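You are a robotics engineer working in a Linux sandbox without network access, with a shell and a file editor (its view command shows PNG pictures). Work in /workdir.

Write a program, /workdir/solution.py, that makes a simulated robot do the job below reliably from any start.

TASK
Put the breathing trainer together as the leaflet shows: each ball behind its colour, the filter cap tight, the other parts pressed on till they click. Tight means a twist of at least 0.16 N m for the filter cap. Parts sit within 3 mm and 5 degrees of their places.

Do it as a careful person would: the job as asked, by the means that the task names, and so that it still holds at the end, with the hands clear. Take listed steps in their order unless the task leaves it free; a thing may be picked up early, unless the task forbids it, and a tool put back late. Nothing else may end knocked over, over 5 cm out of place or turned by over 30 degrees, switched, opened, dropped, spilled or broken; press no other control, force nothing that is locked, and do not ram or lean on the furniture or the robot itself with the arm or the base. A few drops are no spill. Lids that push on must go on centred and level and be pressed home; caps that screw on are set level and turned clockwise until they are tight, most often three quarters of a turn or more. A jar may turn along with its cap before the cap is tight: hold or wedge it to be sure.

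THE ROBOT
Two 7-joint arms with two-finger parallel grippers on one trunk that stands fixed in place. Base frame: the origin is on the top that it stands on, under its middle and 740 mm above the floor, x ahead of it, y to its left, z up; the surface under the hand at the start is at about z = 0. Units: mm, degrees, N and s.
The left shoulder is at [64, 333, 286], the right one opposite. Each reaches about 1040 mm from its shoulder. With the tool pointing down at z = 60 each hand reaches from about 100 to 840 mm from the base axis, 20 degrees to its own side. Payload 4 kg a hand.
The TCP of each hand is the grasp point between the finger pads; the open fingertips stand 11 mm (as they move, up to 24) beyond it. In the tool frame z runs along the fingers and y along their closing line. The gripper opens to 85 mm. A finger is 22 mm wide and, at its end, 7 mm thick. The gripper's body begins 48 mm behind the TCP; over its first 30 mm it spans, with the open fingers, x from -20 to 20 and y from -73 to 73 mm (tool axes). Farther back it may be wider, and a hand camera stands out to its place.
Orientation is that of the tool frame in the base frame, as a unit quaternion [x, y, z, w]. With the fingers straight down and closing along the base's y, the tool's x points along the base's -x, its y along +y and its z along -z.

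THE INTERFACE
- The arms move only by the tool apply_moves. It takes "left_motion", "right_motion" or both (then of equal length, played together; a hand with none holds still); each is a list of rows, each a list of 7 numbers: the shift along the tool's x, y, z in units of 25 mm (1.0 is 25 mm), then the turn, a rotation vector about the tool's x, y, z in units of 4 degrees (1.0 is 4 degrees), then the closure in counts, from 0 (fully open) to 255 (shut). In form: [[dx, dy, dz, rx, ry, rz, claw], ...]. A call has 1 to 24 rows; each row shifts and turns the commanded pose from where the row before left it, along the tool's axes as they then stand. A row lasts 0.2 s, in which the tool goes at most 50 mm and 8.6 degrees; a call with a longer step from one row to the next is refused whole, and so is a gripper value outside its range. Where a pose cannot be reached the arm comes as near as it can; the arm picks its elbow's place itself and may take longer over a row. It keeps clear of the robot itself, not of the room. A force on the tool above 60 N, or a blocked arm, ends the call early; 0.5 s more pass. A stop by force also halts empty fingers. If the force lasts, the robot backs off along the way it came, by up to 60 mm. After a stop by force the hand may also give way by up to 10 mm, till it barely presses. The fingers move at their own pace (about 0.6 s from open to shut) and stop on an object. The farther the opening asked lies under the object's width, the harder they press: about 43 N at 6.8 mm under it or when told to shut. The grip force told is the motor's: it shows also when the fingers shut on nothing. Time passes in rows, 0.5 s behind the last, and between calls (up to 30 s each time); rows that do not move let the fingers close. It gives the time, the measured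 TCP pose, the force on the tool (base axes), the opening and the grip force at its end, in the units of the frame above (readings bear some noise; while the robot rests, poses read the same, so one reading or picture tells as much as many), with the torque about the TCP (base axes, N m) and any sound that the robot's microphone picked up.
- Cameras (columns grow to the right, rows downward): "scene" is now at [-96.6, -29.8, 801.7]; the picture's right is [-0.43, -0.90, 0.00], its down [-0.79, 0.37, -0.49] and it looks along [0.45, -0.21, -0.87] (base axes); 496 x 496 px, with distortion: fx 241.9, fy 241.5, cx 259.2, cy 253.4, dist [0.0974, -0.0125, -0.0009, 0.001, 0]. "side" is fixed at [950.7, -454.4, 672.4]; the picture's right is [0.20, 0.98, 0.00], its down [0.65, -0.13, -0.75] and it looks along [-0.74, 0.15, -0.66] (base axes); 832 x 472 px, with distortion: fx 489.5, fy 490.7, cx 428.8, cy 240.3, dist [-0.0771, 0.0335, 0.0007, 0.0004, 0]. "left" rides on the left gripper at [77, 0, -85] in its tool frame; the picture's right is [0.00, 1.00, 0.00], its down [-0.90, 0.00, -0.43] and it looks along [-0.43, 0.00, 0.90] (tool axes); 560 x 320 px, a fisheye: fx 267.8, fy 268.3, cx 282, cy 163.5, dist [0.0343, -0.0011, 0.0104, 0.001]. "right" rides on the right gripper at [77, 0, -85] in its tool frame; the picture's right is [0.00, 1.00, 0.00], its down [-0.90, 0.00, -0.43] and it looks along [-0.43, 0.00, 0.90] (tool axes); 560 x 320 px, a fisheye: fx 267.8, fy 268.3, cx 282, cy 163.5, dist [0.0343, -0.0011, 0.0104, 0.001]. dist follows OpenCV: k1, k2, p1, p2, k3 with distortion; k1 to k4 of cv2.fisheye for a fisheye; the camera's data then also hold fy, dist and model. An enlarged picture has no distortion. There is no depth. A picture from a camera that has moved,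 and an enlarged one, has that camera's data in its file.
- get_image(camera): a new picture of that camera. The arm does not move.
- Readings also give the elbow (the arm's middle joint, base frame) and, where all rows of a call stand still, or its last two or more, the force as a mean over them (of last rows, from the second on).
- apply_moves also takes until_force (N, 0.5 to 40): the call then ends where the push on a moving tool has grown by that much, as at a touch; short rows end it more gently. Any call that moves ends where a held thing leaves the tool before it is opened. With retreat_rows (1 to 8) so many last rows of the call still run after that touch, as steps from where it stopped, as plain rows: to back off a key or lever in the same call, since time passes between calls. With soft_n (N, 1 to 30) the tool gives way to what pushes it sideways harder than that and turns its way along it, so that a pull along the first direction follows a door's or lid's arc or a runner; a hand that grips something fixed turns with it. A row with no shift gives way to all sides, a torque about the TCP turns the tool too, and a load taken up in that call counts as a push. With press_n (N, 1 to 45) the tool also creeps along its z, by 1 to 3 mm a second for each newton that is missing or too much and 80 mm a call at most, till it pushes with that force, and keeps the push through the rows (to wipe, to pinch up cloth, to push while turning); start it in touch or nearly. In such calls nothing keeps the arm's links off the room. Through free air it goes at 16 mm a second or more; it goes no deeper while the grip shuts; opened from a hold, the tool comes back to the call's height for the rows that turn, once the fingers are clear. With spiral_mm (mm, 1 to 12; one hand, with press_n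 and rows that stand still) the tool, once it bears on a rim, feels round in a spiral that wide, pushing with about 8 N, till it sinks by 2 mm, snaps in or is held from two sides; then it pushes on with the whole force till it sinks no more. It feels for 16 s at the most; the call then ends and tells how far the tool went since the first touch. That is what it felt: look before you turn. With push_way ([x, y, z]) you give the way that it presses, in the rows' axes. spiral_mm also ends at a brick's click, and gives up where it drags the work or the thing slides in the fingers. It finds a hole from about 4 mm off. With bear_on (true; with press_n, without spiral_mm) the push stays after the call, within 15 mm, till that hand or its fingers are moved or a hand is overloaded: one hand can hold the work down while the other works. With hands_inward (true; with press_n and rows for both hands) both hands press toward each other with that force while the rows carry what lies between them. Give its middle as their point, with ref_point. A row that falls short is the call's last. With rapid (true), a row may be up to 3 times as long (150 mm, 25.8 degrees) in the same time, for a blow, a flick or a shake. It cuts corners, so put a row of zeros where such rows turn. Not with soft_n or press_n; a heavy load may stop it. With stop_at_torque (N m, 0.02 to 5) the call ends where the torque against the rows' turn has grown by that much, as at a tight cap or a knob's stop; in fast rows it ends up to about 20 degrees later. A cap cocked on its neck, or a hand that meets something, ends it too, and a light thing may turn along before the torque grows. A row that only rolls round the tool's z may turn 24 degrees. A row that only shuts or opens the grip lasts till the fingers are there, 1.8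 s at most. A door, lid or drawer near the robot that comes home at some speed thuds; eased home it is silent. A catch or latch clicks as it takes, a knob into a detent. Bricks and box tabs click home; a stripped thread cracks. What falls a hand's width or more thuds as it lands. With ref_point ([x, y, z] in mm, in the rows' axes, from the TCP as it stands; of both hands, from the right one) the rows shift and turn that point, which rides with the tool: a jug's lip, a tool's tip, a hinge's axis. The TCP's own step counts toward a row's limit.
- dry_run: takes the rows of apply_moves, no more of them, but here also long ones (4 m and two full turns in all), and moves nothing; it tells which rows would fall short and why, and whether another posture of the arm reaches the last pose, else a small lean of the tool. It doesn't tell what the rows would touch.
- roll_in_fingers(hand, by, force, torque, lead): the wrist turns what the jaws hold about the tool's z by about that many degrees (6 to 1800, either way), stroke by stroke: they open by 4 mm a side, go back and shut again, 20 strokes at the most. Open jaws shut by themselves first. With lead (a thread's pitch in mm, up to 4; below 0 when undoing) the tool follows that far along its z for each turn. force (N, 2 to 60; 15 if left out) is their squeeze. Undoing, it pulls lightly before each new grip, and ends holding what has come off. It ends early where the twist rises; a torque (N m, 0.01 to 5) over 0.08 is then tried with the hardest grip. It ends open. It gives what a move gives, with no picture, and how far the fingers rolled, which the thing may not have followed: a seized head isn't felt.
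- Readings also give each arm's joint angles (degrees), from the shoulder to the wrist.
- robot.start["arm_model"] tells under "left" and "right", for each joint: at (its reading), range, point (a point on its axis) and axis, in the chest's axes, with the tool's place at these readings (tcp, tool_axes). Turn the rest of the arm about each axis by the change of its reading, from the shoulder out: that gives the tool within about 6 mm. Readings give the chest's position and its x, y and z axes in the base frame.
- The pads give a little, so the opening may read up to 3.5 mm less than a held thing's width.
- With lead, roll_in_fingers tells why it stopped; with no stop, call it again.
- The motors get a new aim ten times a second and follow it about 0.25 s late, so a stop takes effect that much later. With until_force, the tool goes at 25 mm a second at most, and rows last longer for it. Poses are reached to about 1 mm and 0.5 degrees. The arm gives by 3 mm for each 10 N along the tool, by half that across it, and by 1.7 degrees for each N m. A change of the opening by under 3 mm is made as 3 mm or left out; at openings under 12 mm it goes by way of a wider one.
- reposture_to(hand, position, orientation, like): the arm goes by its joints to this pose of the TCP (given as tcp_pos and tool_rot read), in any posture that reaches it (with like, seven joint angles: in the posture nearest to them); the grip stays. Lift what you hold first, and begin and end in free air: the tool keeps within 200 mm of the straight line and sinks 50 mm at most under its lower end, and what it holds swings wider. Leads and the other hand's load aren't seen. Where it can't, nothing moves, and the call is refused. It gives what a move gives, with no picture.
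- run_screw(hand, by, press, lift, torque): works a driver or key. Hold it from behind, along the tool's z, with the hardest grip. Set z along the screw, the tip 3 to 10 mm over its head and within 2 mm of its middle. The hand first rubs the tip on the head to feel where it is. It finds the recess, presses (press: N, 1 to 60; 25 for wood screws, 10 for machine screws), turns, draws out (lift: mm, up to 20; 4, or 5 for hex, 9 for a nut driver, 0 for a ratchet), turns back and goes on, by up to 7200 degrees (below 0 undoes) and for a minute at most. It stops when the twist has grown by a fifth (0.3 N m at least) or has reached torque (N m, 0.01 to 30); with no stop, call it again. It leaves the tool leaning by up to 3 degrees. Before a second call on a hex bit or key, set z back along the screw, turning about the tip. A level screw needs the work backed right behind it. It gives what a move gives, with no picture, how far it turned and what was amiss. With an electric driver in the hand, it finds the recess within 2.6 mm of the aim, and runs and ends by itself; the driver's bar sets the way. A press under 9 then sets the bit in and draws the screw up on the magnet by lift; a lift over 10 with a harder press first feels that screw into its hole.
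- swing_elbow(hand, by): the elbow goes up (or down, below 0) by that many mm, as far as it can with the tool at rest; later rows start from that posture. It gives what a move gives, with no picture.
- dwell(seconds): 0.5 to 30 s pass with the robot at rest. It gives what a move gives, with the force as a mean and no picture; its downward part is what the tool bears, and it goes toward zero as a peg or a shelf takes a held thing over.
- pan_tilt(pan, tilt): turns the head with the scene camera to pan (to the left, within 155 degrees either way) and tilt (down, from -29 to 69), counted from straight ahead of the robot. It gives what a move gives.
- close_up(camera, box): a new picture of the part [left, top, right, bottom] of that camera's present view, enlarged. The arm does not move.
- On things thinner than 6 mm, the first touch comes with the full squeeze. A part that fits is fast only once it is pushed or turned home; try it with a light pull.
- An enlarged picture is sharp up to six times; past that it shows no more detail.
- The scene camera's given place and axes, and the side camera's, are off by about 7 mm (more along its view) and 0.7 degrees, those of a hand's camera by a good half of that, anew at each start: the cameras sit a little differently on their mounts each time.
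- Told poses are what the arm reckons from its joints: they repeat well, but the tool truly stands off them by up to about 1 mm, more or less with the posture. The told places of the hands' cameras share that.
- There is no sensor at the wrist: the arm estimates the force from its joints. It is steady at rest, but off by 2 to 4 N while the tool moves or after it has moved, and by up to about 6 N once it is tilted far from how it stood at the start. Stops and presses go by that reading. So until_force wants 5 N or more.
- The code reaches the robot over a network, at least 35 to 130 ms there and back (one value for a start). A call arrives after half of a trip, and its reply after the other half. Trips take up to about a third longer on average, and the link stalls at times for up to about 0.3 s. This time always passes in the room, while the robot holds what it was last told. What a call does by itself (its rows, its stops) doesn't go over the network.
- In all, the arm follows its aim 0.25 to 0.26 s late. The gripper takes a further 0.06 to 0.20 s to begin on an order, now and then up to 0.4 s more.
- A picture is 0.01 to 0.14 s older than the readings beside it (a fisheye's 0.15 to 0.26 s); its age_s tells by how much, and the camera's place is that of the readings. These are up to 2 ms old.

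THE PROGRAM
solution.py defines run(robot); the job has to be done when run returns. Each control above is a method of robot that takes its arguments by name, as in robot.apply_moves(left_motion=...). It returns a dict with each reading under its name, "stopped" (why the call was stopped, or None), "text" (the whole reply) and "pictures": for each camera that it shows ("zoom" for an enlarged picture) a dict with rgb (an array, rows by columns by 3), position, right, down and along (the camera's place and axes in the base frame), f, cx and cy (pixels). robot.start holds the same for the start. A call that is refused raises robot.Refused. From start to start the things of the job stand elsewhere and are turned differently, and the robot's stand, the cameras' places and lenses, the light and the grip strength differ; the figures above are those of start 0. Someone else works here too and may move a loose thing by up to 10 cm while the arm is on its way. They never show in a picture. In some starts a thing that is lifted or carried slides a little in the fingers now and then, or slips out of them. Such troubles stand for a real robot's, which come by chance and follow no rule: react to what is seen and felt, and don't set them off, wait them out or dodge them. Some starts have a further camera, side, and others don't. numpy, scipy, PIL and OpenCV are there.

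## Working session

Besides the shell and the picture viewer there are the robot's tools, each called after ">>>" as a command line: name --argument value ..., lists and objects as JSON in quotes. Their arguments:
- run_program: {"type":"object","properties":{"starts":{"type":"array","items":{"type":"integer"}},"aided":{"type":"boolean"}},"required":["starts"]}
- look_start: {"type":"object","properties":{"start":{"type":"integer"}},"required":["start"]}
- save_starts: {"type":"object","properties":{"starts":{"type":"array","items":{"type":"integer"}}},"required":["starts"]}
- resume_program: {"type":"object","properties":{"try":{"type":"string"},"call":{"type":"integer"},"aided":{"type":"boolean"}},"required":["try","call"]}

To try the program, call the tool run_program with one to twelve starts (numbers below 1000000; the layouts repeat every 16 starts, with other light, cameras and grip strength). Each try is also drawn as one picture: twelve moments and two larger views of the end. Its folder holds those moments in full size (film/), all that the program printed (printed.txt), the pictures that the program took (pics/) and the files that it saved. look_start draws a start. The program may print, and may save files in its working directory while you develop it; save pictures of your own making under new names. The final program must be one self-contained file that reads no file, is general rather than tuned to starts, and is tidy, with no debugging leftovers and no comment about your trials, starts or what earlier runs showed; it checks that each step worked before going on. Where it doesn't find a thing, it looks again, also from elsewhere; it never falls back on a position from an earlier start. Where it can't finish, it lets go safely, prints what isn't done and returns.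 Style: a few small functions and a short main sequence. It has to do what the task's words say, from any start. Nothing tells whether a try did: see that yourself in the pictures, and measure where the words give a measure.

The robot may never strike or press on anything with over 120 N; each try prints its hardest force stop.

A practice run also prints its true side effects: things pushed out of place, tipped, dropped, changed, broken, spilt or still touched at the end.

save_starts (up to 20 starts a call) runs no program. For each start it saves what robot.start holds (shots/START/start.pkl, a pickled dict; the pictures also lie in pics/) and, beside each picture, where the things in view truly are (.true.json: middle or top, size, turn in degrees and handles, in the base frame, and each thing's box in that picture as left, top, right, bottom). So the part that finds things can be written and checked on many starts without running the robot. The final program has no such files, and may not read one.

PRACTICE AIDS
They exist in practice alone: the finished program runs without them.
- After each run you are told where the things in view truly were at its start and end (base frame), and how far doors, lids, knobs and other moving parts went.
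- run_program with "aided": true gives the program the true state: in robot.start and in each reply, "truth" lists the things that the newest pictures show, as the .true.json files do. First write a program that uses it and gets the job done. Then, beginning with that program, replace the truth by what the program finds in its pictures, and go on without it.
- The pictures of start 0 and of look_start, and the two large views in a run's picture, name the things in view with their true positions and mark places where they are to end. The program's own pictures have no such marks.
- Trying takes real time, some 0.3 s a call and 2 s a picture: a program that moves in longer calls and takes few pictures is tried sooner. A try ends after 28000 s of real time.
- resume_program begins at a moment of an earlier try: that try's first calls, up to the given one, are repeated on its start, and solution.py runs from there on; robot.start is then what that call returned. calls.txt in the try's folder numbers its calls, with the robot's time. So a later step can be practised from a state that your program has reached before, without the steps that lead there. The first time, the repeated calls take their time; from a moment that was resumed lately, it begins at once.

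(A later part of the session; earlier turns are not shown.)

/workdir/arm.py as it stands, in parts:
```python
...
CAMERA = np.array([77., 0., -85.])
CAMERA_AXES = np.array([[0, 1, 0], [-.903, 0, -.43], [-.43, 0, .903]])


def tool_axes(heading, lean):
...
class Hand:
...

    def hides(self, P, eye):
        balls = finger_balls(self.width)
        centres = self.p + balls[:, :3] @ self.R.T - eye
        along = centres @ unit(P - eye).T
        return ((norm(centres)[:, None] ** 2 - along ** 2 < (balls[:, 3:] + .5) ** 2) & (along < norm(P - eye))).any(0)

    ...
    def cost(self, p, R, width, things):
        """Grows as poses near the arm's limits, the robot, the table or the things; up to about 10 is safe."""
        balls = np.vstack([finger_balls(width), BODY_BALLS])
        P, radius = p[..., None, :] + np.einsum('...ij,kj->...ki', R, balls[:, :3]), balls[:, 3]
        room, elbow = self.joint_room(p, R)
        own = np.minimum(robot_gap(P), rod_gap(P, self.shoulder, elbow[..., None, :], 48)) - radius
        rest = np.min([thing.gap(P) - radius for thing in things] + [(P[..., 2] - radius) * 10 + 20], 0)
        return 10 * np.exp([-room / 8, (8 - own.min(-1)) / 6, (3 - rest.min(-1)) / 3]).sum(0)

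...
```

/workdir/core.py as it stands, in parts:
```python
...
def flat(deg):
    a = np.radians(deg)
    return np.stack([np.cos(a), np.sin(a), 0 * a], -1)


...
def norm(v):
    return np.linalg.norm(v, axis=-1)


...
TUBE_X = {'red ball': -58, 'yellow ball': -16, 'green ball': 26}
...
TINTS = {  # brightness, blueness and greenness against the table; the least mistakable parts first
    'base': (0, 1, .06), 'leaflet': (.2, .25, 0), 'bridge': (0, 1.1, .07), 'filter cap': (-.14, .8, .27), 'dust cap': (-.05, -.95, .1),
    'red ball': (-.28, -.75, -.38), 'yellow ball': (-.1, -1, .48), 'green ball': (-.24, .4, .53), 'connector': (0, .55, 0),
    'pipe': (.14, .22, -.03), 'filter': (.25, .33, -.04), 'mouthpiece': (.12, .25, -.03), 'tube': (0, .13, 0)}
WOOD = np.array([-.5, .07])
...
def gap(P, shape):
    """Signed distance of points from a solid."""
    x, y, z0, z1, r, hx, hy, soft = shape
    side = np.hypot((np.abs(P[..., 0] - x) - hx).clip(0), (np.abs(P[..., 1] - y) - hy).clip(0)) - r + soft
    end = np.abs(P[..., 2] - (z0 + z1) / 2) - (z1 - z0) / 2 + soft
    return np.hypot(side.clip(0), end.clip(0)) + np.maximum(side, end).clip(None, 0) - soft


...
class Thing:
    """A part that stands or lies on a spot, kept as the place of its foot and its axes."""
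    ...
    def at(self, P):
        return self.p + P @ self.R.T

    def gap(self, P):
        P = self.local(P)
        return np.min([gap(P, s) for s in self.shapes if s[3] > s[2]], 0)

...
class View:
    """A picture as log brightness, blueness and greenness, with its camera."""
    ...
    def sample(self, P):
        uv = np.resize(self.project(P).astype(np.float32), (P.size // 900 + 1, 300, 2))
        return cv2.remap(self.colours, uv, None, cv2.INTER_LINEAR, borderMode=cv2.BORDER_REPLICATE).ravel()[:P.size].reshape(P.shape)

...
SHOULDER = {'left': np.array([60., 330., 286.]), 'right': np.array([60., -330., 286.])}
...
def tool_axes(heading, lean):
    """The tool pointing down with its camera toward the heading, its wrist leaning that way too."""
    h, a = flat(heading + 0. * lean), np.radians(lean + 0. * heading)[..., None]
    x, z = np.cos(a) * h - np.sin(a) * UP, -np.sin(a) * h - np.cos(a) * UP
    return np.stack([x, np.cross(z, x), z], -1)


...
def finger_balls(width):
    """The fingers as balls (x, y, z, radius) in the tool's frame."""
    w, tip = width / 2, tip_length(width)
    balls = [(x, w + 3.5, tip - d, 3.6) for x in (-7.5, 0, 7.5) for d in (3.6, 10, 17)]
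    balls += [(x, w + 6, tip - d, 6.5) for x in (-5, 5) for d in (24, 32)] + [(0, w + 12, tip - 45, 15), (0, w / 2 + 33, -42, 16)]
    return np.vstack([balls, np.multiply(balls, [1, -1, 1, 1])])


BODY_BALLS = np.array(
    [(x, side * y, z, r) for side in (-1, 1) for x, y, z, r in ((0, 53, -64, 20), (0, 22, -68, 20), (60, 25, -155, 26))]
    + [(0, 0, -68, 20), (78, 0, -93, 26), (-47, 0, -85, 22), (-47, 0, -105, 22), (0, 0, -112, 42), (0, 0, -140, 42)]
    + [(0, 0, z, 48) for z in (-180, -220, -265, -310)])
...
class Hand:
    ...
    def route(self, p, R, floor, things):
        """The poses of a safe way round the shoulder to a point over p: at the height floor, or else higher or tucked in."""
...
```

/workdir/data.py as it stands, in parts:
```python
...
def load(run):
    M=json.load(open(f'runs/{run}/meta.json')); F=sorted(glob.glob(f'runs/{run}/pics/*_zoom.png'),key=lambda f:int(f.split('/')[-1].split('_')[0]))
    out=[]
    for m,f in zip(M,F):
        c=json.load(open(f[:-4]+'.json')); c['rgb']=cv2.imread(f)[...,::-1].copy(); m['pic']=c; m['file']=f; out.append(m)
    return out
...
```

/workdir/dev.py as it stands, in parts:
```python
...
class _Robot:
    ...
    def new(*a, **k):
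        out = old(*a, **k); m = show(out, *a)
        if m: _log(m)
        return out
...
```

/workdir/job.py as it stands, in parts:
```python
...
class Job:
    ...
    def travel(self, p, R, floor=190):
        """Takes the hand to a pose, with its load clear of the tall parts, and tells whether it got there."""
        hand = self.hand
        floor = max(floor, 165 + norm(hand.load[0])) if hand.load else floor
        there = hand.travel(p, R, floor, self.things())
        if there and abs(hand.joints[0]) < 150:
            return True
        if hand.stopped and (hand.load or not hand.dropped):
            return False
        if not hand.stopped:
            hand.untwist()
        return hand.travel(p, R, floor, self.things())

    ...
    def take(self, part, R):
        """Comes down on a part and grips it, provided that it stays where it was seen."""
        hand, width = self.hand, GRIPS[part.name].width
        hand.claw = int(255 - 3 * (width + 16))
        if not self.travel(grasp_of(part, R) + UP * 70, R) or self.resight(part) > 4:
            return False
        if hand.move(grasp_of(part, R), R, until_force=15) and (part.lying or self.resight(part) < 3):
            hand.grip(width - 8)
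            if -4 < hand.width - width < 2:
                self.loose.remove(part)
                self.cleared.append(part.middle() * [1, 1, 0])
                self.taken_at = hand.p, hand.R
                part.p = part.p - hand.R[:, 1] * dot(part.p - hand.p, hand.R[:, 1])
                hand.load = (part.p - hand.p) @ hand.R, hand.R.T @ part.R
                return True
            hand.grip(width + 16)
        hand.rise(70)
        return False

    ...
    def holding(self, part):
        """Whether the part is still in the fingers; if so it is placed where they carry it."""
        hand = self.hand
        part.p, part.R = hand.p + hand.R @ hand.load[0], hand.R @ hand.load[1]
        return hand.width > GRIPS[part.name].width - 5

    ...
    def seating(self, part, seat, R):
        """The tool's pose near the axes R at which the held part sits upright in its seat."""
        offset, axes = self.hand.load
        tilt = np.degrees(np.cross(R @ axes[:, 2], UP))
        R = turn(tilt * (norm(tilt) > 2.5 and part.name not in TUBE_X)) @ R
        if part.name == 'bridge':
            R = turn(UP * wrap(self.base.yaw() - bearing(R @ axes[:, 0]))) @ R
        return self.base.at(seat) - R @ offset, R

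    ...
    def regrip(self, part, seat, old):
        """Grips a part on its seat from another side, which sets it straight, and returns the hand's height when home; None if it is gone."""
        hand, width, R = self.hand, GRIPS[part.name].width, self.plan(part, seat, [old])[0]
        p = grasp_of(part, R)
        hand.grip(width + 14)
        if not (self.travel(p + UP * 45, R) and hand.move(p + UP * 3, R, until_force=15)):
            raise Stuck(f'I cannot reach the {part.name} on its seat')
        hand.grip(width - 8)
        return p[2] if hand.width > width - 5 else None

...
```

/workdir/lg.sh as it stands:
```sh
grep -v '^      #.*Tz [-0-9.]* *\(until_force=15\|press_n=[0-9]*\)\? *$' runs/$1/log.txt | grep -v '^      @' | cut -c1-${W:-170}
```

```bash
cd /workdir && sh lg.sh 031_start62 | cut -c1-220 | sed -n '150,260p'; cat runs/031_start62/meta.json | head -c 1500; cat dev.py | head -80
```

```text
    inhand2 bridge q0.72 fwd 0.2 side 0.1 z -0.1 pitch -0.1 err[-0.3  0.1  0.2] tilt0
    #321 conf base 0.93 q0.63 [ 294.6 -313.5   -0.5] -54.9 err[ 0.6 -0.5 -0.5] tilt0
  aim [ 316.4 -299.   149.1]
      #328 t622.9 [ 316.9 -298.9  149.4] w 38.1 55.3 F [-5.4  1.8 31.6] Tz 0.0 press_n=33 heard: snap
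== connector #331 cpu 81
  plan connector H50 L0 -> H35 L0 cost 0.0
    #335 conf connector 0.90 q0.79 [ 435.4 -461.4    0. ] 0.0 err[ 0.4 -0.4  0. ] tilt0
    #338 conf connector 0.85 q0.84 [ 435.5 -461.4    0. ] 0.0 err[ 0.5 -0.4  0. ] tilt0
    inhand8 connector q0.62 fwd -0.1 side -0.0 z -0.2 pitch -0.5 err[-0.7 -0.4  0.1] tilt1
    inhand2 connector q0.62 fwd -0.1 side -0.0 z -0.1 pitch -0.7 err[-0.6 -0.3  0.2] tilt1
    #343 conf base 0.92 q0.71 [ 294.7 -313.9   -0.2] -54.8 err[ 0.7 -0.9 -0.2] tilt0
  aim [ 305.2 -377.5   98.1]
      #347 t650.8 [ 305.9 -377.8   98.3] w 22.8 55.9 F [-3.5  0.9 13.6] Tz 0.18 press_n=21 heard: snap
== mouthpiece #349 cpu 82
  plan mouthpiece H-40 L5 -> H35 L5 cost 0.2
    #353 conf mouthpiece 0.95 q0.69 [ 245.2 -490.2    0. ] 0.0 err[ 0.2 -0.2  0.2] tilt0
    #356 conf mouthpiece 0.86 q0.62 [ 244.7 -490.2    0. ] 0.0 err[-0.3 -0.2  0.2] tilt0
    inhand8 mouthpiece q0.61 fwd 1.0 side 0.4 z -2.8 pitch 0.8 err[-0.4 -1.2 -1.5] tilt0
    inhand2 mouthpiece q0.52 fwd -0.2 side 0.3 z -0.4 pitch -0.3 err[ 0.7 -0.2  0.9] tilt0
    #361 conf base 0.92 q0.63 [ 295.  -314.6   -0.2] -54.6 err[ 0.  -0.6 -0.2] tilt0
  aim [ 306.9 -377.   140.8]
      #368 t681.2 [ 307.8 -376.6  139.1] w 17.7 36.7 F [-2.7  2.9 22.9] Tz 0.13 press_n=33 heard: snap
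== dust cap #371 cpu 82
  plan dust cap H-30 L5 -> H-5 L5 cost 0.0
    #375 conf dust cap 0.95 q0.89 [ 388.9 -514.8    0. ] 0.0 err[-0.1 -0.8 -0.5] tilt0
    #378 conf dust cap 0.95 q0.81 [ 388.6 -514.8    0. ] 0.0 err[-0.4 -0.8 -0.5] tilt0
    inhand8 dust cap q0.80 fwd 0.8 side 0.2 z -0.3 pitch -0.5 err[-0.5 -0.5 -1.4] tilt0
    inhand2 dust cap q0.75 fwd 0.3 side 0.2 z 0.1 pitch -0.0 err[-0.1 -0.4 -1. ] tilt0
    #383 conf base 0.91 q0.64 [ 294.8 -314.7   -0.3] -54.5 err[-0.2  0.3 -0.3] tilt0
  aim [ 307.8 -378.1  141.9]
      #387 t707.9 [ 308.  -378.   142.2] w 23.5 55.8 F [-4.5  0.2 19.7] Tz 0.05 press_n=21 heard: snap
END clicks 8 cpu 82.546597905
[{"tag": "start", "truth": [{"name": "trainer base", "centre": [299.0, -309.0, 17.0], "size": [166.0, 106.0, 34.0], "yaw": -57.0, "tilt": 0, "foot_top_z": [0.0, 34.0]}, {"name": "red ball", "centre": [133.0, -214.0, 22.0], "size": [25.0, 25.0, 25.0], "yaw": 44.0, "tilt": 0, "foot_top_z": [9.0, 34.0]}, {"name": "yellow ball", "centre": [64.0, -142.0, 22.0], "size": [25.0, 25.0, 25.0], "yaw": 44.0, "tilt": 0, "foot_top_z": [9.0, 34.0]}, {"name": "green ball", "centre": [98.0, -178.0, 22.0], "size": [25.0, 25.0, 25.0], "yaw": 44.0, "tilt": 0, "foot_top_z": [9.0, 34.0]}, {"name": "air filter", "centre": [294.0, -508.0, 12.0], "size": [22.0, 22.0, 24.0], "yaw": 49.0, "tilt": 0, "foot_top_z": [0.0, 24.0]}, {"name": "clear tube", "centre": [186.0, -108.0, 53.0], "size": [32.0, 32.0, 105.0], "yaw": -49.0, "tilt": 0, "foot_top_z": [0.0, 105.0]}, {"name": "clear tube", "centre": [231.0, -52.0, 53.0], "size": [32.0, 32.0, 105.0], "yaw": -50.0, "tilt": 0, "foot_top_z": [0.0, 105.0]}, {"name": "clear tube", "centre": [72.0, -67.0, 53.0], "size": [32.0, 32.0, 105.0], "yaw": -24.0, "tilt": 0, "foot_top_z": [0.0, 105.0]}, {"name": "air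 pipe", "centre": [425.0, -266.0, 53.0], "size": [19.0, 19.0, 105.0], "yaw": -43.0, "tilt": 0, "foot_top_z": [0.0, 105.0]}, {"name": "top bridge", "centre": [553.0, -512.0, 11.0], "size": [156.0, 38.0, 22.0], "yaw": -41.0, "tilt": 0, "foot_top_z": [0.0, 22.0]}, {"name": "filter cap", "centre": [400.0, -403.0, 22.0], "size": [39.0, 39.0, 44.0], "yaw": 13.0, "til

# ---- development logging
import re as _re, time as _time, json as _json, traceback as _tb, pickle as _pk
np.set_printoptions(precision=1, suppress=True, linewidth=200)
_L = {}
def _log(*a):
    print(*a, file=_L['f'], flush=True)
_NAME = {'trainer base': 'base', 'top bridge': 'bridge', 'air filter': 'filter', 'clear tube': 'tube', 'air pipe': 'pipe', 'ribbed connector': 'connector'}
def _err(t):
    T = [u for u in _L.get('truth') or [] if _NAME.get(u['name'], u['name']) == t.name]
    if not T: return ''
    c = t.middle(); u = min(T, key=lambda u: norm(c - u['centre']))
    return f"err{c - u['centre']} tilt{u['tilt']}"
class _Robot:
    def __init__(s, r): s.r, s.start, s.Refused, s.n = r, r.start, r.Refused, 0
    def __getattr__(s, k):
        def call(**a):
            r = getattr(s.r, k)(**a); s.n += 1
            if k == 'close_up':
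                _L['truth'] = r.get('truth'); j = _L['job']; h = j.hand
                _L['meta'].append(dict(tag=_L.get('tag'), truth=r.get('truth'), p=h and h.p.tolist(), R=h and h.R.tolist(), w=h and h.width, mount=j.mount.tolist(), n=s.n))
                _json.dump(_L['meta'], open('meta.json', 'w'))
            if k == 'apply_moves':
                side = 'left' if 'left_motion' in a else 'right'
                extra = [l[:150] for l in r['text'].split('\n') if l and not _re.match(r'(t:|left_|right_|chest|head|(left|right) joints allow)', l)]
                how = {k: v for k, v in a.items() if k not in (side + '_motion', 'push_way')}
                if how or extra:
                    _log(f"      #{s.n} t{r['t']}", np.array(r[side + '_tcp_pos']), 'w', r[side + '_width'], r[side + '_grasp_force'], 'F', np.array(r[side + '_ft_force']), 'Tz', r[side + '_ft_torque'][2], *[f'{k}={v}' for k, v in how.items()], *extra)
            return r
        return call
def _wrap(owner, name, show):
    old = owner[name] if isinstance(owner, dict) else getattr(owner, name)
    def new(*a, **k):
        out = old(*a, **k); m = show(out, *a)
        if m: _log(m)
        return out
    owner.__setitem__(name, new) if isinstance(owner, dict) else setattr(owner, name, new)
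def _lean(R): return f'H{wrap(bearing(R[:, 1]) + 90):.0f} L{np.degrees(np.arcsin(-R[:, 2] @ flat(bearing(R[:, 1]) + 90))):.0f}'
def _cand(o, v, n, *a):
    s, t = max(o + [(0, None)], key=lambda f: f[0])
    return s > .3 and f"    #{_L['r'].n} cand {n}{' LYING' * t.lying} {s:.2f} {t.p} {t.yaw():.0f} {_err(t)}"
_wrap(globals(), 'candidates', _cand)
_wrap(Job, 'take', lambda o, j, part, R: (part.lying or not o) and f'  take {part.name} lying {part.lying} at {part.middle()} {_lean(R)} {o}')
_wrap(Job, 'put_down', lambda o, j, p, R: f'  put {p} {_lean(R)}')
_wrap(globals(), 'calibrate', lambda o, *a: f'  mount {o[0].round(2).tolist()} misfit {o[1]:.1f}')
_wrap(globals(), 'showing', lambda o, v, t, *a: f"    #{_L['r'].n} conf {t.name} {o:.2f} q{_L['q']:.2f} {t.p} {t.yaw():.1f} {_err(t)}")
_align = align
def align(view, things, *a):
    t = things[0]; p = t.p; q = _align(view, things, *a); h = _L['job'].hand; _L['q'] = q
    if h and h.load and t.name != 'base' and len(a[1]) == 4:
        fw = np.cross(h.R[:, 1], UP); d = t.p - p
        _log(f'    inhand{a[2]} {t.name} q{q:.2f} fwd {d @ fw:.1f} side {d @ h.R[:, 1]:.1f} z {d[2]:.1f} pitch {np.degrees(t.R[:, 2] @ fw):.1f} {_err(t)}')
    return q
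_wrap(Job, 'plan', lambda o, j, part, seat, k: f'  plan {part.name} {_lean(o[0])} -> {_lean(o[1])} cost {j.hand.cost(grasp_point(part.p, o[0], part.name), o[0], GRIPS[part.name].width + 14, j.things(but=part)):.1f}')
_wrap(Job, 'stroke', lambda o, *a: f'  stroke {_lean(o[0])} span {8 * len(o) - 8}')
_wrap(Job, 'aim', lambda o, *a: f'  aim {o and o[0]}')
_wrap(Job, 'ball_inside', lambda o, *a: f'  ball inside {o}')
_wrap(Hand, 'untwist', lambda o, *a: '  UNTWIST')
_wrap(Job, 'find_base', lambda o, *a: '  FIND_BASE')
_wrap(Job, 'search', lambda o, j, n, *a: f'  SEARCH {n if len(n) < 3 else 13}')
_wrap(Job, 'regrip', lambda o, j, *a: '  REGRIP')
_wrap(Job, 'press_top', lambda o, *a: '  PRESS_TOP')
_wrap(Hand, 'travel', lambda o, h, p, R, *a: f'  TRAVEL MISS {h.p} {p} {_lean(R)} J{np.round(h.joints).astype(int)}' if norm(h.p - p) > 5 else f'      @ {h.p.round()} {_lean(R)} J{np.round(h.joints).astype(int)}')
_fit = Job.fit
def _f(j, name, seat):
    _L['tag'] = name; _log(f"== {name} #{_L['r'].n} cpu {_time.process_time():.0f}"); _fit(j, name, seat)
Job.fit = _f
_DROP = {}
_pick = Job.pick
def _p(j, name, seat):
    out = _pick(j, name, seat); h = j.hand
    if _DROP.get(name):
        _DROP[name] -= 1; w = GRIPS[name].width
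        h.move(h.p + UP * 110); h.move(h.p, h.R @ turn([0, 25, 0])); h.grip(w + 20); h.grip(w - 8); h.move(h.p + UP * 60); _log('  DEV DROP')
    return out
Job.pick = _p
if _DROP:
    def _f2(j, name, seat):
        try: _f(j, name, seat)
```

View /workdir/runs/031_start62/film.png

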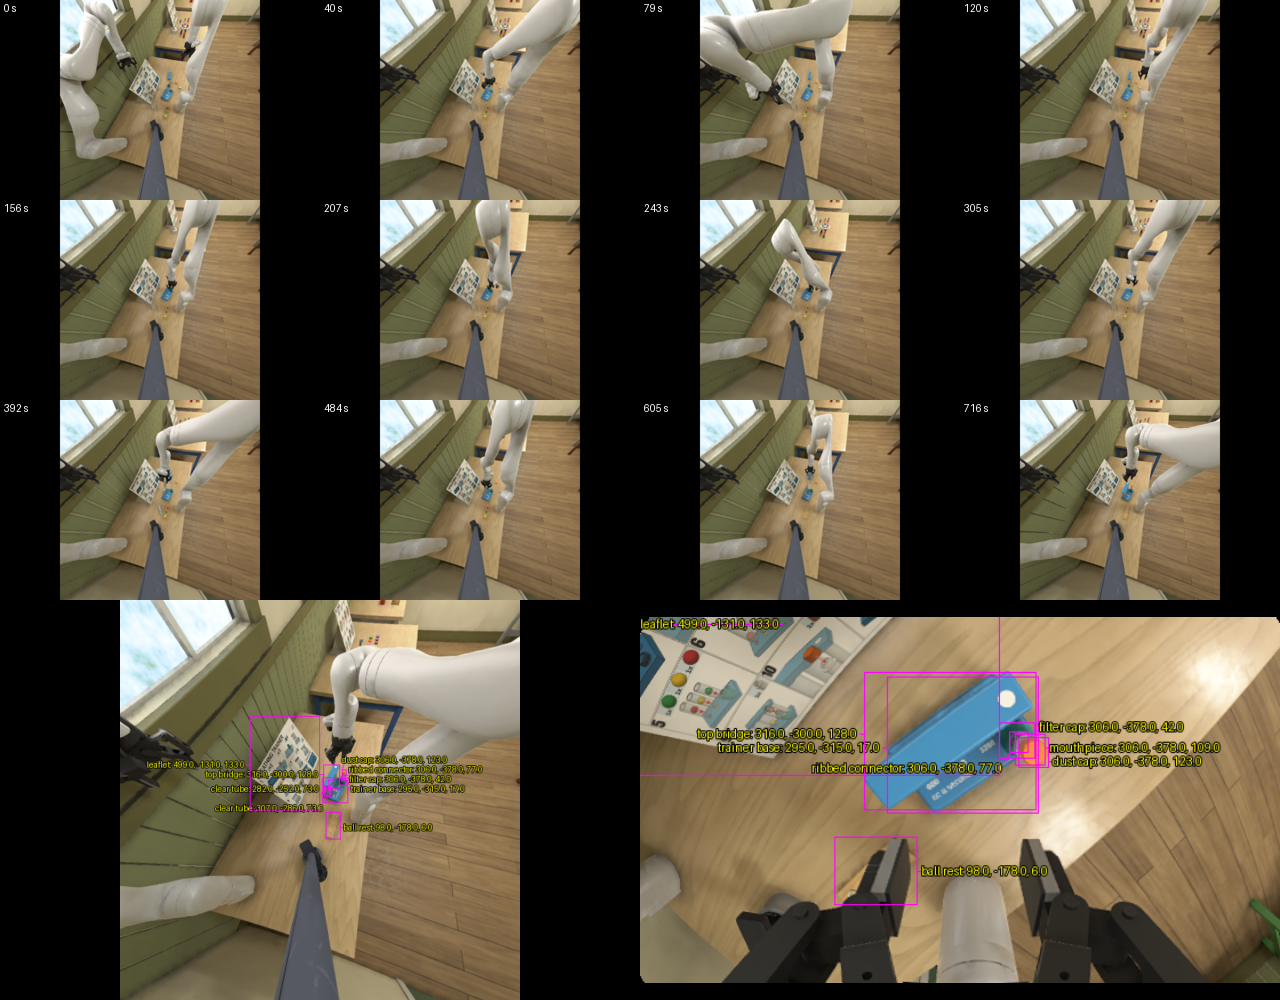

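```bash
cd /workdir && python - <<'E'
import json
m=json.load(open('runs/031_start62/meta.json'))
last=None
for e in m:
    for t in e['truth'] or []:
        if t['name']=='leaflet':
            k=(tuple(t['centre']),t['yaw'],t['tilt'])
            if k!=last: print(e.get('n'),e['tag'],k)
            last=k
E
grep -n -A14 -B3 'take tube lying True' runs/031_start62/log.txt | cut -c1-230; sed -n 190,210p runs/031_start62/calls.txt | cut -c1-200
```

```text
1 start ((495.0, -148.0, 133.0), -44.0, 0)
219 tube ((499.0, -131.0, 133.0), -47.0, 0)
132-      @ [ 192. -137.   97.] H-12 L40 J[ 57  43  46 124 -44  75  11]
133-    #193 conf tube 0.98 q0.67 [  96.4 -116.3   16. ] 78.3 err[-0.2  0.1  0. ] tilt90
134-      #194 t419.0 [ 192.7 -136.2   27.5] w 48.3 0.0 F [-2.8 -1.  -4.5] Tz -0.14 until_force=15
135:  take tube lying True at [ 147.8 -126.9   16. ] H-12 L40 True
136-      @ [241. -56. 118.] H160 L-50 J[ 31  44   8 107 -38  76 163]
137-      #199 t433.7 [240.5 -56.8  98.4] w 32.0 55.7 F [-2.5 -0.7 -2.6] Tz -0.11 until_force=6 stopped in row 1 (right hand): the force on the tool changed by as much as was asked; the commanded pose now lies on the row's line, a
138-  put [241.2 -56.4  98.3] H160 L-50
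139-      @ [319.  -1. 376.] H30 L9 J[ 49  21  -1  69  -3  99 -20]
140-    #206 cand tube 0.87 [231.3 -55.2   0. ] 0 
141-    #206 cand tube LYING 0.51 [  96.8 -349.3   16. ] 167 
142-  SEARCH ['tube']
143-  plan tube H90 L0 -> H-55 L0 cost 0.0
144-      @ [232. -55. 169.] H90 L0 J[ 46  14 -14 120   5  46  27]
145-    #210 conf tube 0.88 q0.60 [231.8 -55.1   0. ] 0.0 
146-      #211 t463.3 [231.7 -54.7  98.1] w 48.3 0.1 F [-0.4 -0.2 -2.9] Tz 0.01 until_force=15
147-    #213 conf tube 0.88 q0.60 [232.1 -54.8   0. ] 0.0 
148-      @ [ 332. -320.  159.] H-55 L0 J[ 17   8  17 130  -3  42 -53]
149-    inhand8 tube q0.57 fwd -0.5 side 0.8 z 0.2 pitch -0.0 err[-0.4 -0.4 -0.2] tilt180
190 413.4 s apply_moves
191 414.8 s apply_moves
192 415.5 s apply_moves
193 415.6 s close_up
194 419.0 s apply_moves
195 420.9 s apply_moves
196 426.3 s apply_moves
197 430.4 s apply_moves
198 432.0 s apply_moves
199 433.7 s apply_moves
200 434.9 s apply_moves
201 435.7 s apply_moves
202 441.2 s apply_moves
203 444.8 s apply_moves
204 445.6 s apply_moves
205 446.3 s apply_moves
206 446.4 s close_up
207 458.3 s apply_moves
208 459.1 s apply_moves
209 459.8 s apply_moves
210 459.9 s close_up
```

```bash
cd /workdir && python - <<'E'
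import json
m=json.load(open('runs/031_start62/meta.json'))
for e in m:
    if 140<(e.get('n') or 0)<240:
        print(e['n'],[ (t['centre'],t['yaw']) for t in e['truth'] or [] if t['name']=='leaflet'])
E
sed -n 95,150p runs/031_start62/log.txt | cut -c1-200
```

```text
141 [([495.0, -148.0, 133.0], -44.0)]
145 [([495.0, -148.0, 133.0], -44.0)]
149 [([495.0, -148.0, 133.0], -44.0)]
153 [([495.0, -148.0, 133.0], -44.0)]
156 [([495.0, -148.0, 133.0], -44.0)]
161 [([495.0, -148.0, 133.0], -44.0)]
164 [([495.0, -148.0, 133.0], -44.0)]
173 [([495.0, -148.0, 133.0], -44.0)]
176 [([495.0, -148.0, 133.0], -44.0)]
181 [([495.0, -148.0, 133.0], -44.0)]
193 [([495.0, -148.0, 133.0], -44.0)]
206 []
210 []
213 []
219 [([499.0, -131.0, 133.0], -47.0)]
231 [([499.0, -131.0, 133.0], -47.0)]
234 [([499.0, -131.0, 133.0], -47.0)]
239 [([499.0, -131.0, 133.0], -47.0)]
    #141 conf tube 0.81 q0.63 [ 186.1 -107.9    0. ] 0.0 err[ 0.1  0.1 -0.5] tilt0
      #143 t333.5 [ 242.1 -157.2  262.8] w 24.5 0.4 F [ 0.8  0.2 -3. ] Tz 0.06 heard: thud stopped in row 12 (right hand): the held thing left the tool; the commanded pose is now the measured one
  TRAVEL MISS [ 242.1 -157.2  262.8] [ 290.8 -249.3  157.4] H-58 L0 J[ 50  -5   6 120   1  65 -50]
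  aim None
      @ [314. -85. 377.] H45 L9 J[48 12  5 81 -1 96  2]
    #149 cand tube 0.42 [  43.1 -250.3    0. ] 0 err[-104.9 -123.3   36.5] tilt90
    #149 cand tube LYING 0.99 [ 199.1 -138.2   16. ] -102 err[-0.3 -0.7  0. ] tilt90
  SEARCH ['tube']
  plan tube H-50 L0 -> H-58 L0 cost 0.0
      @ [230. -52. 168.] H-50 L0 J[  68   13   11  120   -3   46 -104]
    #153 conf tube 0.94 q0.71 [230.6 -52.4   0. ] 0.0 err[-0.4 -0.4 -0.5] tilt0
      #154 t356.7 [230.6 -52.4  98. ] w 48.3 0.1 F [-2.   0.2 -2.1] Tz -0.01 until_force=15
    #156 conf tube 0.99 q0.75 [230.5 -52.5   0. ] 0.0 err[-0.5 -0.5 -0.5] tilt0
      @ [ 291. -247.  158.] H-58 L0 J[ 47   5  30 135  -4  41 -72]
    inhand8 tube q0.58 fwd 0.1 side 0.0 z -0.4 pitch 0.3 err[-0.1 -0.2 -0.6] tilt1
    inhand2 tube q0.58 fwd 0.1 side 0.0 z -0.2 pitch 0.2 err[-0.  -0.3 -0.4] tilt1
    #161 conf base 0.92 q0.69 [ 295.5 -313.1   -0.3] -55.2 err[ 0.5 -0.1 -0.3] tilt0
    inhand8 tube q0.63 fwd 0.3 side -0.1 z -0.3 pitch 0.5 err[0.1 0.5 0.2] tilt1
    inhand2 tube q0.63 fwd 0.2 side -0.1 z -0.1 pitch 0.5 err[0.1 0.4 0.4] tilt1
    #164 conf base 0.93 q0.69 [ 295.4 -313.    -0.4] -55.2 err[ 0.4 -0.  -0.4] tilt0
  aim [ 283.4 -250.3  118.1]
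      #166 t370.5 [ 283.7 -250.1  118.5] w 32.0 55.9 F [-2.2 -2.3 12.4] Tz 0.13 press_n=12 heard: snap
== tube #168 cpu 67
  plan tube H90 L0 -> H125 L0 cost 1.7
      @ [ 72. -68. 169.] H90 L0 J[ 82   6  -5 130   0  44   3]
    #173 conf tube 0.52 q0.57 [ 71.9 -67.1   0. ] 0.0 err[-0.1 -0.1 -0.5] tilt0
      #174 t385.4 [ 71.8 -67.6  97.7] w 48.3 0.0 F [ 0.5  1.  -2.5] Tz 0.13 until_force=15
    #176 conf tube 0.45 q0.58 [ 72.  -67.2   0. ] 0.0 err[ 0.  -0.2 -0.5] tilt0
      @ [ 308. -286.  157.] H125 L0 J[ 47   7  42 134  -7  42 124]
    inhand8 tube q0.51 fwd -0.2 side -0.4 z 0.3 pitch 0.3 err[ 0.7 -0.4 -0.2] tilt1
    inhand2 tube q0.52 fwd -0.0 side -0.4 z 0.1 pitch 0.3 err[ 0.8 -0.5 -0.4] tilt1
    #181 conf base 0.80 q0.55 [ 294.9 -313.1   -0. ] -55.1 err[-0.1 -0.1 -0. ] tilt0
  aim [ 307.7 -285.3  117.8]
      #183 t399.1 [ 308.1 -285.1  118.8] w 31.6 55.6 F [-1.7  1.2 11.5] Tz 0.16 press_n=12
      #184 t400.2 [ 308.6 -285.4  118.7] w 31.6 56.2 F [-2.8  0.1 17.1] Tz 0.18 press_n=17
      #185 t401.4 [ 308.  -285.5  117.9] w 31.6 55.4 F [-4.6 -2.5 19.9] Tz 0.14 press_n=21 heard: snap
== tube #188 cpu 67
      @ [ 192. -137.   97.] H-12 L40 J[ 57  43  46 124 -44  75  11]
    #193 conf tube 0.98 q0.67 [  96.4 -116.3   16. ] 78.3 err[-0.2  0.1  0. ] tilt90
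      #194 t419.0 [ 192.7 -136.2   27.5] w 48.3 0.0 F [-2.8 -1.  -4.5] Tz -0.14 until_force=15
  take tube lying True at [ 147.8 -126.9   16. ] H-12 L40 True
      @ [241. -56. 118.] H160 L-50 J[ 31  44   8 107 -38  76 163]
      #199 t433.7 [240.5 -56.8  98.4] w 32.0 55.7 F [-2.5 -0.7 -2.6] Tz -0.11 until_force=6 stopped in row 1 (right hand): the force on the tool changed by as much as was asked; the commanded pose now
  put [241.2 -56.4  98.3] H160 L-50
      @ [319.  -1. 376.] H30 L9 J[ 49  21  -1  69  -3  99 -20]
    #206 cand tube 0.87 [231.3 -55.2   0. ] 0 
    #206 cand tube LYING 0.51 [  96.8 -349.3   16. ] 167 
  SEARCH ['tube']
  plan tube H90 L0 -> H-55 L0 cost 0.0
      @ [232. -55. 169.] H90 L0 J[ 46  14 -14 120   5  46  27]
    #210 conf tube 0.88 q0.60 [231.8 -55.1   0. ] 0.0 
      #211 t463.3 [231.7 -54.7  98.1] w 48.3 0.1 F [-0.4 -0.2 -2.9] Tz 0.01 until_force=15
    #213 conf tube 0.88 q0.60 [232.1 -54.8   0. ] 0.0 
      @ [ 332. -320.  159.] H-55 L0 J[ 17   8  17 130  -3  42 -53]
    inhand8 tube q0.57 fwd -0.5 side 0.8 z 0.2 pitch -0.0 err[-0.4 -0.4 -0.2] tilt180
    inhand2 tube q0.58 fwd -0.3 side 0.8 z 0.0 pitch -0.1 err[-0.5 -0.3 -0.4] tilt180
```

```bash
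cd /workdir && cat > t62.py <<'E'
from core import *
class Rb: pass
h=Hand.__new__(Hand); h.side='right'; h.shoulder=SHOULDER['right']; h.width=32; h.load=None
h.p=np.array([192.7,-136.2,27.5]); h.R=tool_axes(np.array(-12.),np.array(40.))
leaf=Thing('leaflet',np.array([450.9,-201.7,0]),-44.)
print('leaflet centre est',leaf.at(np.array([0,148.5,0])))
tube=Thing('tube',np.array([147.8,-126.9,0]),78.3,True)
print(tube.p,tube.R[:,2])
load=((tube.p-h.p)@h.R,h.R.T@tube.R)
p=np.array([241.2,-56.4,118.3]);R=tool_axes(np.array(160.),np.array(-50.))
base=Thing('base',np.array([295,-313.,0]),-55.)
way,turns=h.route(p,R,165+norm(load[0]),[leaf,base])
balls=np.vstack([finger_balls(32),BODY_BALLS])
for q,T in zip(way,turns):
    foot=q+T@load[0]
    g=(leaf.gap(q+balls[:,:3]@T.T)-balls[:,3])
    print(q.round(),foot.round(),'tube gap %.0f'%(leaf.gap(foot[None])[0]-16),'hand gap %.0f'%g.min(), balls[g.argmin()])
for z in np.linspace(way[-1,2],98,6):
    q=np.r_[p[:2],z]; g=(leaf.gap(q+balls[:,:3]@R.T)-balls[:,3]); print(q,g.min(),balls[g.argmin()])
E
python t62.py
```

```text
leaflet centre est [ 497.73219266 -153.20384484  132.31446884]
[  96.39080244 -116.25366699   16.        ] [ 9.79222811e-01 -2.02787295e-01  2.22044605e-16]
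[ 193. -136.  264.] [  96. -116.  253.] tube gap 282 hand gap 160 [  60.  -25. -155.   26.]
[ 203. -153.  264.] [ 105. -141.  248.] tube gap 283 hand gap 162 [  60.  -25. -155.   26.]
[ 214. -168.  264.] [ 117. -164.  244.] tube gap 283 hand gap 163 [  60.  -25. -155.   26.]
[ 228. -181.  264.] [ 132. -185.  240.] tube gap 282 hand gap 161 [ 78.   0. -93.  26.]
[ 242. -192.  264.] [ 148. -205.  236.] tube gap 280 hand gap 157 [ 78.   0. -93.  26.]
[ 258. -202.  264.] [ 167. -221.  232.] tube gap 278 hand gap 151 [ 78.   0. -93.  26.]
[ 275. -208.  264.] [ 187. -235.  227.] tube gap 272 hand gap 145 [ 78.   0. -93.  26.]
[ 292. -213.  264.] [ 208. -247.  223.] tube gap 265 hand gap 138 [ 78.   0. -93.  26.]
[ 309. -216.  264.] [ 230. -255.  220.] tube gap 254 hand gap 130 [ 78.   0. -93.  26.]
[ 327. -216.  264.] [ 253. -261.  216.] tube gap 242 hand gap 121 [ 78.   0. -93.  26.]
[ 344. -213.  264.] [ 276. -263.  212.] tube gap 228 hand gap 112 [ 78.   0. -93.  26.]
[ 360. -209.  264.] [ 298. -263.  208.] tube gap 212 hand gap 104 [ 78.   0. -93.  26.]
[ 375. -203.  264.] [ 320. -259.  205.] tube gap 195 hand gap 97 [ 78.   0. -93.  26.]
[ 389. -194.  264.] [ 340. -253.  201.] tube gap 177 hand gap 90 [ 78.   0. -93.  26.]
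[ 402. -184.  264.] [ 360. -245.  198.] tube gap 158 hand gap 85 [ 78.   0. -93.  26.]
[ 413. -173.  264.] [ 377. -234.  195.] tube gap 139 hand gap 82 [ 78.   0. -93.  26.]
[ 421. -160.  264.] [ 393. -221.  192.] tube gap 120 hand gap 80 [ 78.   0. -93.  26.]
[ 428. -146.  264.] [ 406. -207.  189.] tube gap 101 hand gap 72 [ 7.5        19.5        19.66168478  3.6       ]
[ 433. -132.  264.] [ 417. -191.  186.] tube gap 83 hand gap 58 [ 7.5        19.5        19.66168478  3.6       ]
[ 436. -117.  264.] [ 425. -174.  184.] tube gap 66 hand gap 46 [ 7.5        19.5        19.66168478  3.6       ]
[ 436. -102.  264.] [ 430. -156.  181.] tube gap 50 hand gap 35 [ 7.5        19.5        19.66168478  3.6       ]
[434. -87. 264.] [ 433. -138.  179.] tube gap 36 hand gap 26 [ 7.5        19.5        19.66168478  3.6       ]
[430. -73. 264.] [ 433. -120.  177.] tube gap 23 hand gap 19 [ 7.5        19.5        19.66168478  3.6       ]
[424. -60. 264.] [ 430. -103.  175.] tube gap 13 hand gap 14 [ 7.5        19.5        19.66168478  3.6       ]
[415. -48. 264.] [424. -86. 173.] tube gap 5 hand gap 11 [ 7.5        19.5        19.66168478  3.6       ]
[405. -37. 264.] [416. -70. 171.] tube gap -1 hand gap 11 [ 7.5        19.5        19.66168478  3.6       ]
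[393. -28. 264.] [406. -56. 170.] tube gap -4 hand gap 12 [ 7.5        19.5        19.66168478  3.6       ]
[380. -20. 264.] [393. -44. 169.] tube gap -4 hand gap 17 [ 7.5        19.5        19.66168478  3.6       ]
[366. -15. 264.] [378. -34. 168.] tube gap -2 hand gap 22 [-7.5        19.5        19.66168478  3.6       ]
[350. -12. 264.] [362. -26. 167.] tube gap 3 hand gap 30 [-7.5        19.5        19.66168478  3.6       ]
[334. -11. 264.] [344. -21. 166.] tube gap 10 hand gap 36 [  0.  41. -42.  16.]
[318. -13. 264.] [325. -19. 166.] tube gap 21 hand gap 43 [  0.  53. -64.  20.]
[301. -17. 264.] [306. -20. 165.] tube gap 36 hand gap 49 [  0.  53. -64.  20.]
[285. -23. 264.] [286. -23. 165.] tube gap 54 hand gap 58 [  0.  53. -64.  20.]
[269. -32. 264.] [267. -30. 165.] tube gap 73 hand gap 69 [  0.  53. -64.  20.]
[255. -43. 264.] [248. -40. 165.] tube gap 92 hand gap 82 [  0.  53. -64.  20.]
[241. -56. 264.] [231. -52. 166.] tube gap 111 hand gap 96 [  0.  53. -64.  20.]
[241.2        -56.4        264.02306668] 95.79212237928792 [  0.  53. -64.  20.]
[241.2        -56.4        230.81845334] 80.94108913005024 [  0.  53. -64.  20.]
[241.2        -56.4        197.61384001] 66.16772718714031 [  0.  53. -64.  20.]
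[241.2        -56.4        164.40922667] 51.520184609731416 [  0.  53. -64.  20.]
[241.2        -56.4        131.20461334] 37.09537869914358 [  0.  53. -64.  20.]
[241.2 -56.4  98. ] 23.117439571049502 [  0.  53. -64.  20.]
```

```bash
cd /workdir && ls runs/031_start62/pics | head -100 | tr '\n' ' '; python - <<'E'
import json
m=json.load(open('runs/031_start62/meta.json'))
print([(i,e.get('n')) for i,e in enumerate(m)])
E
```

```text
000_left.json 000_left.png 000_right.json 000_right.png 000_scene.json 000_scene.png 000_side.json 000_side.png 001_zoom.json 001_zoom.png 009_zoom.json 009_zoom.png 014_zoom.json 014_zoom.png 019_zoom.json 019_zoom.png 024_zoom.json 024_zoom.png 029_zoom.json 029_zoom.png 034_zoom.json 034_zoom.png 039_zoom.json 039_zoom.png 045_zoom.json 045_zoom.png 050_zoom.json 050_zoom.png 056_zoom.json 056_zoom.png 061_zoom.json 061_zoom.png 064_zoom.json 064_zoom.png 070_zoom.json 070_zoom.png 079_zoom.json 079_zoom.png 083_zoom.json 083_zoom.png 088_zoom.json 088_zoom.png 099_zoom.json 099_zoom.png 120_zoom.json 120_zoom.png 133_zoom.json 133_zoom.png 154_zoom.json 154_zoom.png 166_zoom.json 166_zoom.png 169_zoom.json 169_zoom.png 173_zoom.json 173_zoom.png 177_zoom.json 177_zoom.png 182_zoom.json 182_zoom.png 185_zoom.json 185_zoom.png 190_zoom.json 190_zoom.png 193_zoom.json 193_zoom.png 203_zoom.json 203_zoom.png 206_zoom.json 206_zoom.png 212_zoom.json 212_zoom.png 225_zoom.json 225_zoom.png 239_zoom.json 239_zoom.png 244_zoom.json 244_zoom.png 247_zoom.json 247_zoom.png 253_zoom.json 253_zoom.png 266_zoom.json 266_zoom.png 269_zoom.json 269_zoom.png 274_zoom.json 274_zoom.png 282_zoom.json 282_zoom.png 286_zoom.json 286_zoom.png 289_zoom.json 289_zoom.png 294_zoom.json 294_zoom.png 301_zoom.json 301_zoom.png 306_zoom.json 306_zoom.png [(0,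 1), (1, 7), (2, 11), (3, 15), (4, 19), (5, 23), (6, 27), (7, 31), (8, 36), (9, 40), (10, 45), (11, 49), (12, 52), (13, 57), (14, 65), (15, 68), (16, 73), (17, 82), (18, 99), (19, 110), (20, 127), (21, 138), (22, 141), (23, 145), (24, 149), (25, 153), (26, 156), (27, 161), (28, 164), (29, 173), (30, 176), (31, 181), (32, 193), (33, 206), (34, 210), (35, 213), (36, 219), (37, 231), (38, 234), (39, 239), (40, 246), (41, 250), (42, 253), (43, 258), (44, 265), (45, 269), (46, 272), (47, 278), (48, 285), (49, 289), (50, 292), (51, 297), (52, 313), (53, 316), (54, 321), (55, 335), (56, 338), (57, 343), (58, 353), (59, 356), (60, 361), (61, 375), (62, 378), (63, 383), (64, 396)]
```

```bash
cd /workdir && python - <<'E'
from PIL import Image
import glob
f=sorted(glob.glob('runs/031_start62/pics/*zoom.png'))
ims=[Image.open(f[i]).convert('RGB') for i in (32,36,43,64) if i < len(f)]
print(len(f),[i.size for i in ims])
W=sum(int(i.width*600/i.height) for i in ims)
o=Image.new('RGB',(W,600));x=0
for i in ims:
    i=i.resize((int(i.width*600/i.height),600));o.paste(i,(x,0));x+=i.width
o.save('/tmp/m.png')
E
```

```text
65 [(560, 560), (560, 560), (560, 560), (560, 560)]
```

View /tmp/m.png

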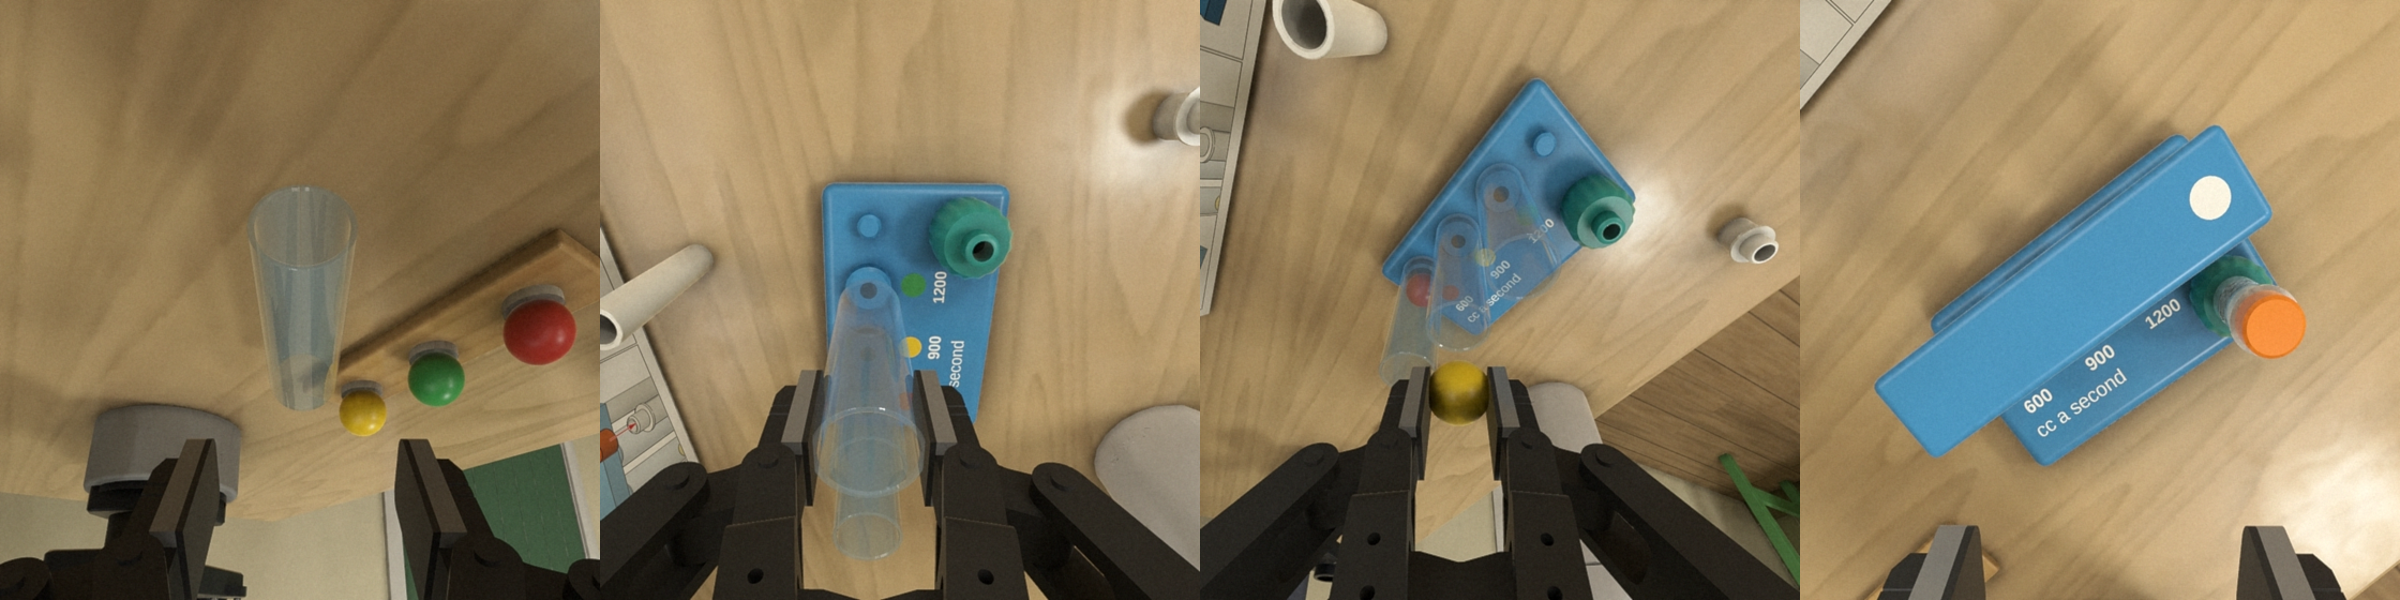

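```bash
cd /workdir && mkdir -p bak31 && cp geom.py see.py arm.py job.py dev.py bak31/ && python - <<'E'
import re
a=open('arm.py').read()
a=a.replace('''    def hides(self, P, eye):
        balls = finger_balls(self.width)''','''    def hold(self, part):
        """Notes how a part sits in the fingers: its foot, its axes and balls round its foot, in the tool's frame."""
        foot, axes = (part.p - self.p) @ self.R, self.R.T @ part.R
        self.load = Load(foot, axes, [[*(foot + side * part.shapes[0][5] * axes[:, 0]), 18] for side in (-1, 1)])

    def hides(self, P, eye):
        balls = finger_balls(self.width)''')
a=a.replace('''        balls = np.vstack([finger_balls(width), BODY_BALLS])
''','''        balls = np.vstack([finger_balls(width), BODY_BALLS, *(self.load.balls if self.load else [])])
''')
a=a.replace('''CAMERA_AXES = np.array([[0, 1, 0], [-.903, 0, -.43], [-.43, 0, .903]])
''','''CAMERA_AXES = np.array([[0, 1, 0], [-.903, 0, -.43], [-.43, 0, .903]])
Load = namedtuple('Load', 'foot axes balls')
''')
open('arm.py','w').write(a)
j=open('job.py').read()
j=j.replace("                hand.load = (part.p - hand.p) @ hand.R, hand.R.T @ part.R\n","                hand.hold(part)\n")
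j=j.replace("        hand.load = (part.p - hand.p) @ hand.R, hand.R.T @ part.R\n","        hand.hold(part)\n")
j=j.replace("165 + norm(hand.load[0])","165 + norm(hand.load.foot)")
j=j.replace("hand.p + hand.R @ hand.load[0], hand.R @ hand.load[1]","hand.p + hand.R @ hand.load.foot, hand.R @ hand.load.axes")
j=j.replace("        offset, axes = self.hand.load\n","        foot, axes, _ = self.hand.load\n").replace("self.base.at(seat) - R @ offset, R","self.base.at(seat) - R @ foot, R")
j=j.replace('''        """Grips a part on its seat from another side, which sets it straight, and returns the hand's height when home; None if it is gone."""''','''        """Grips a part on its seat from another side, which sets it straight.
        Returns the hand's height when home; None if the part is gone."""''')
open('job.py','w').write(j)
E
grep -n "load" arm.py job.py dev.py | cut -c1-200
sh build.sh
sed -i 's/^load=.*/h.hold(tube); load=h.load/' t62.py; python t62.py | awk 'NR>2' | grep -o 'tube gap [-0-9]*' | sort -k3 -n | head -3
python - <<'E'
import json,glob
from core import *
from PIL import Image
seen={}
for d in sorted(glob.glob('runs/0[23]*_start*')):
    s=int(d.split('start')[1])
    try: m=json.load(open(d+'/meta.json'))
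    except Exception: continue
    f=sorted(glob.glob(d+'/pics/*zoom.png'))
    if len(f)<6 or len(m)<6 or not m[0]['truth']: continue
    i=[k for k,e in enumerate(m) if e['tag']=='start' and e['p']][2]
    pic=json.load(open(f[i][:-3]+'json')); pic['rgb']=np.array(Image.open(f[i]).convert('RGB'))
    v=View(pic,np.array(m[i]['R']),np.array(m[i]['mount']))
    t=[t for t in m[i]['truth'] if t['name']=='trainer base'][0]
    b=Thing('base',np.r_[t['centre'][:2],0],t['yaw'])
    cols=[v.sample(b.at(np.array([[x,-1,20.3]])+3*flat(np.arange(0,360,60.)))).mean(0) for x in TUBE_X.values()]
    seen.setdefault(s%16,set()).add(''.join(min(TUBE_X,key=lambda n:norm(c[1:]-WOOD-TINTS[n][1:]))[0] for c in cols))
print(sorted(seen.items()))
E
```

```text
arm.py:53:        self.claw, self.clicks, self.load = 0, 0, None
arm.py:104:        self.load = Load(foot, axes, [[*(foot + side * part.shapes[0][5] * axes[:, 0]), 18] for side in (-1, 1)])
arm.py:126:        balls = np.vstack([finger_balls(width), BODY_BALLS, *(self.load.balls if self.load else [])])
job.py:96:        """Takes the hand to a pose, with its load clear of the tall parts, and tells whether it got there."""
job.py:98:        floor = max(floor, 165 + norm(hand.load.foot)) if hand.load else floor
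job.py:102:        if hand.stopped and (hand.load or not hand.dropped):
job.py:288:        part.p, part.R = hand.p + hand.R @ hand.load.foot, hand.R @ hand.load.axes
job.py:317:        foot, axes, _ = self.hand.load
job.py:344:        hand.load = None
job.py:473:            hand.load = None
job.py:495:        if hand.load:
dev.py:51:    if h and h.load and t.name != 'base' and len(a[1]) == 4:
1042 core.py
tube gap 18
tube gap 19
tube gap 21Traceback (most recent call last):
  File "<stdin>", line 11, in <module>
IndexError: list index out of range
```

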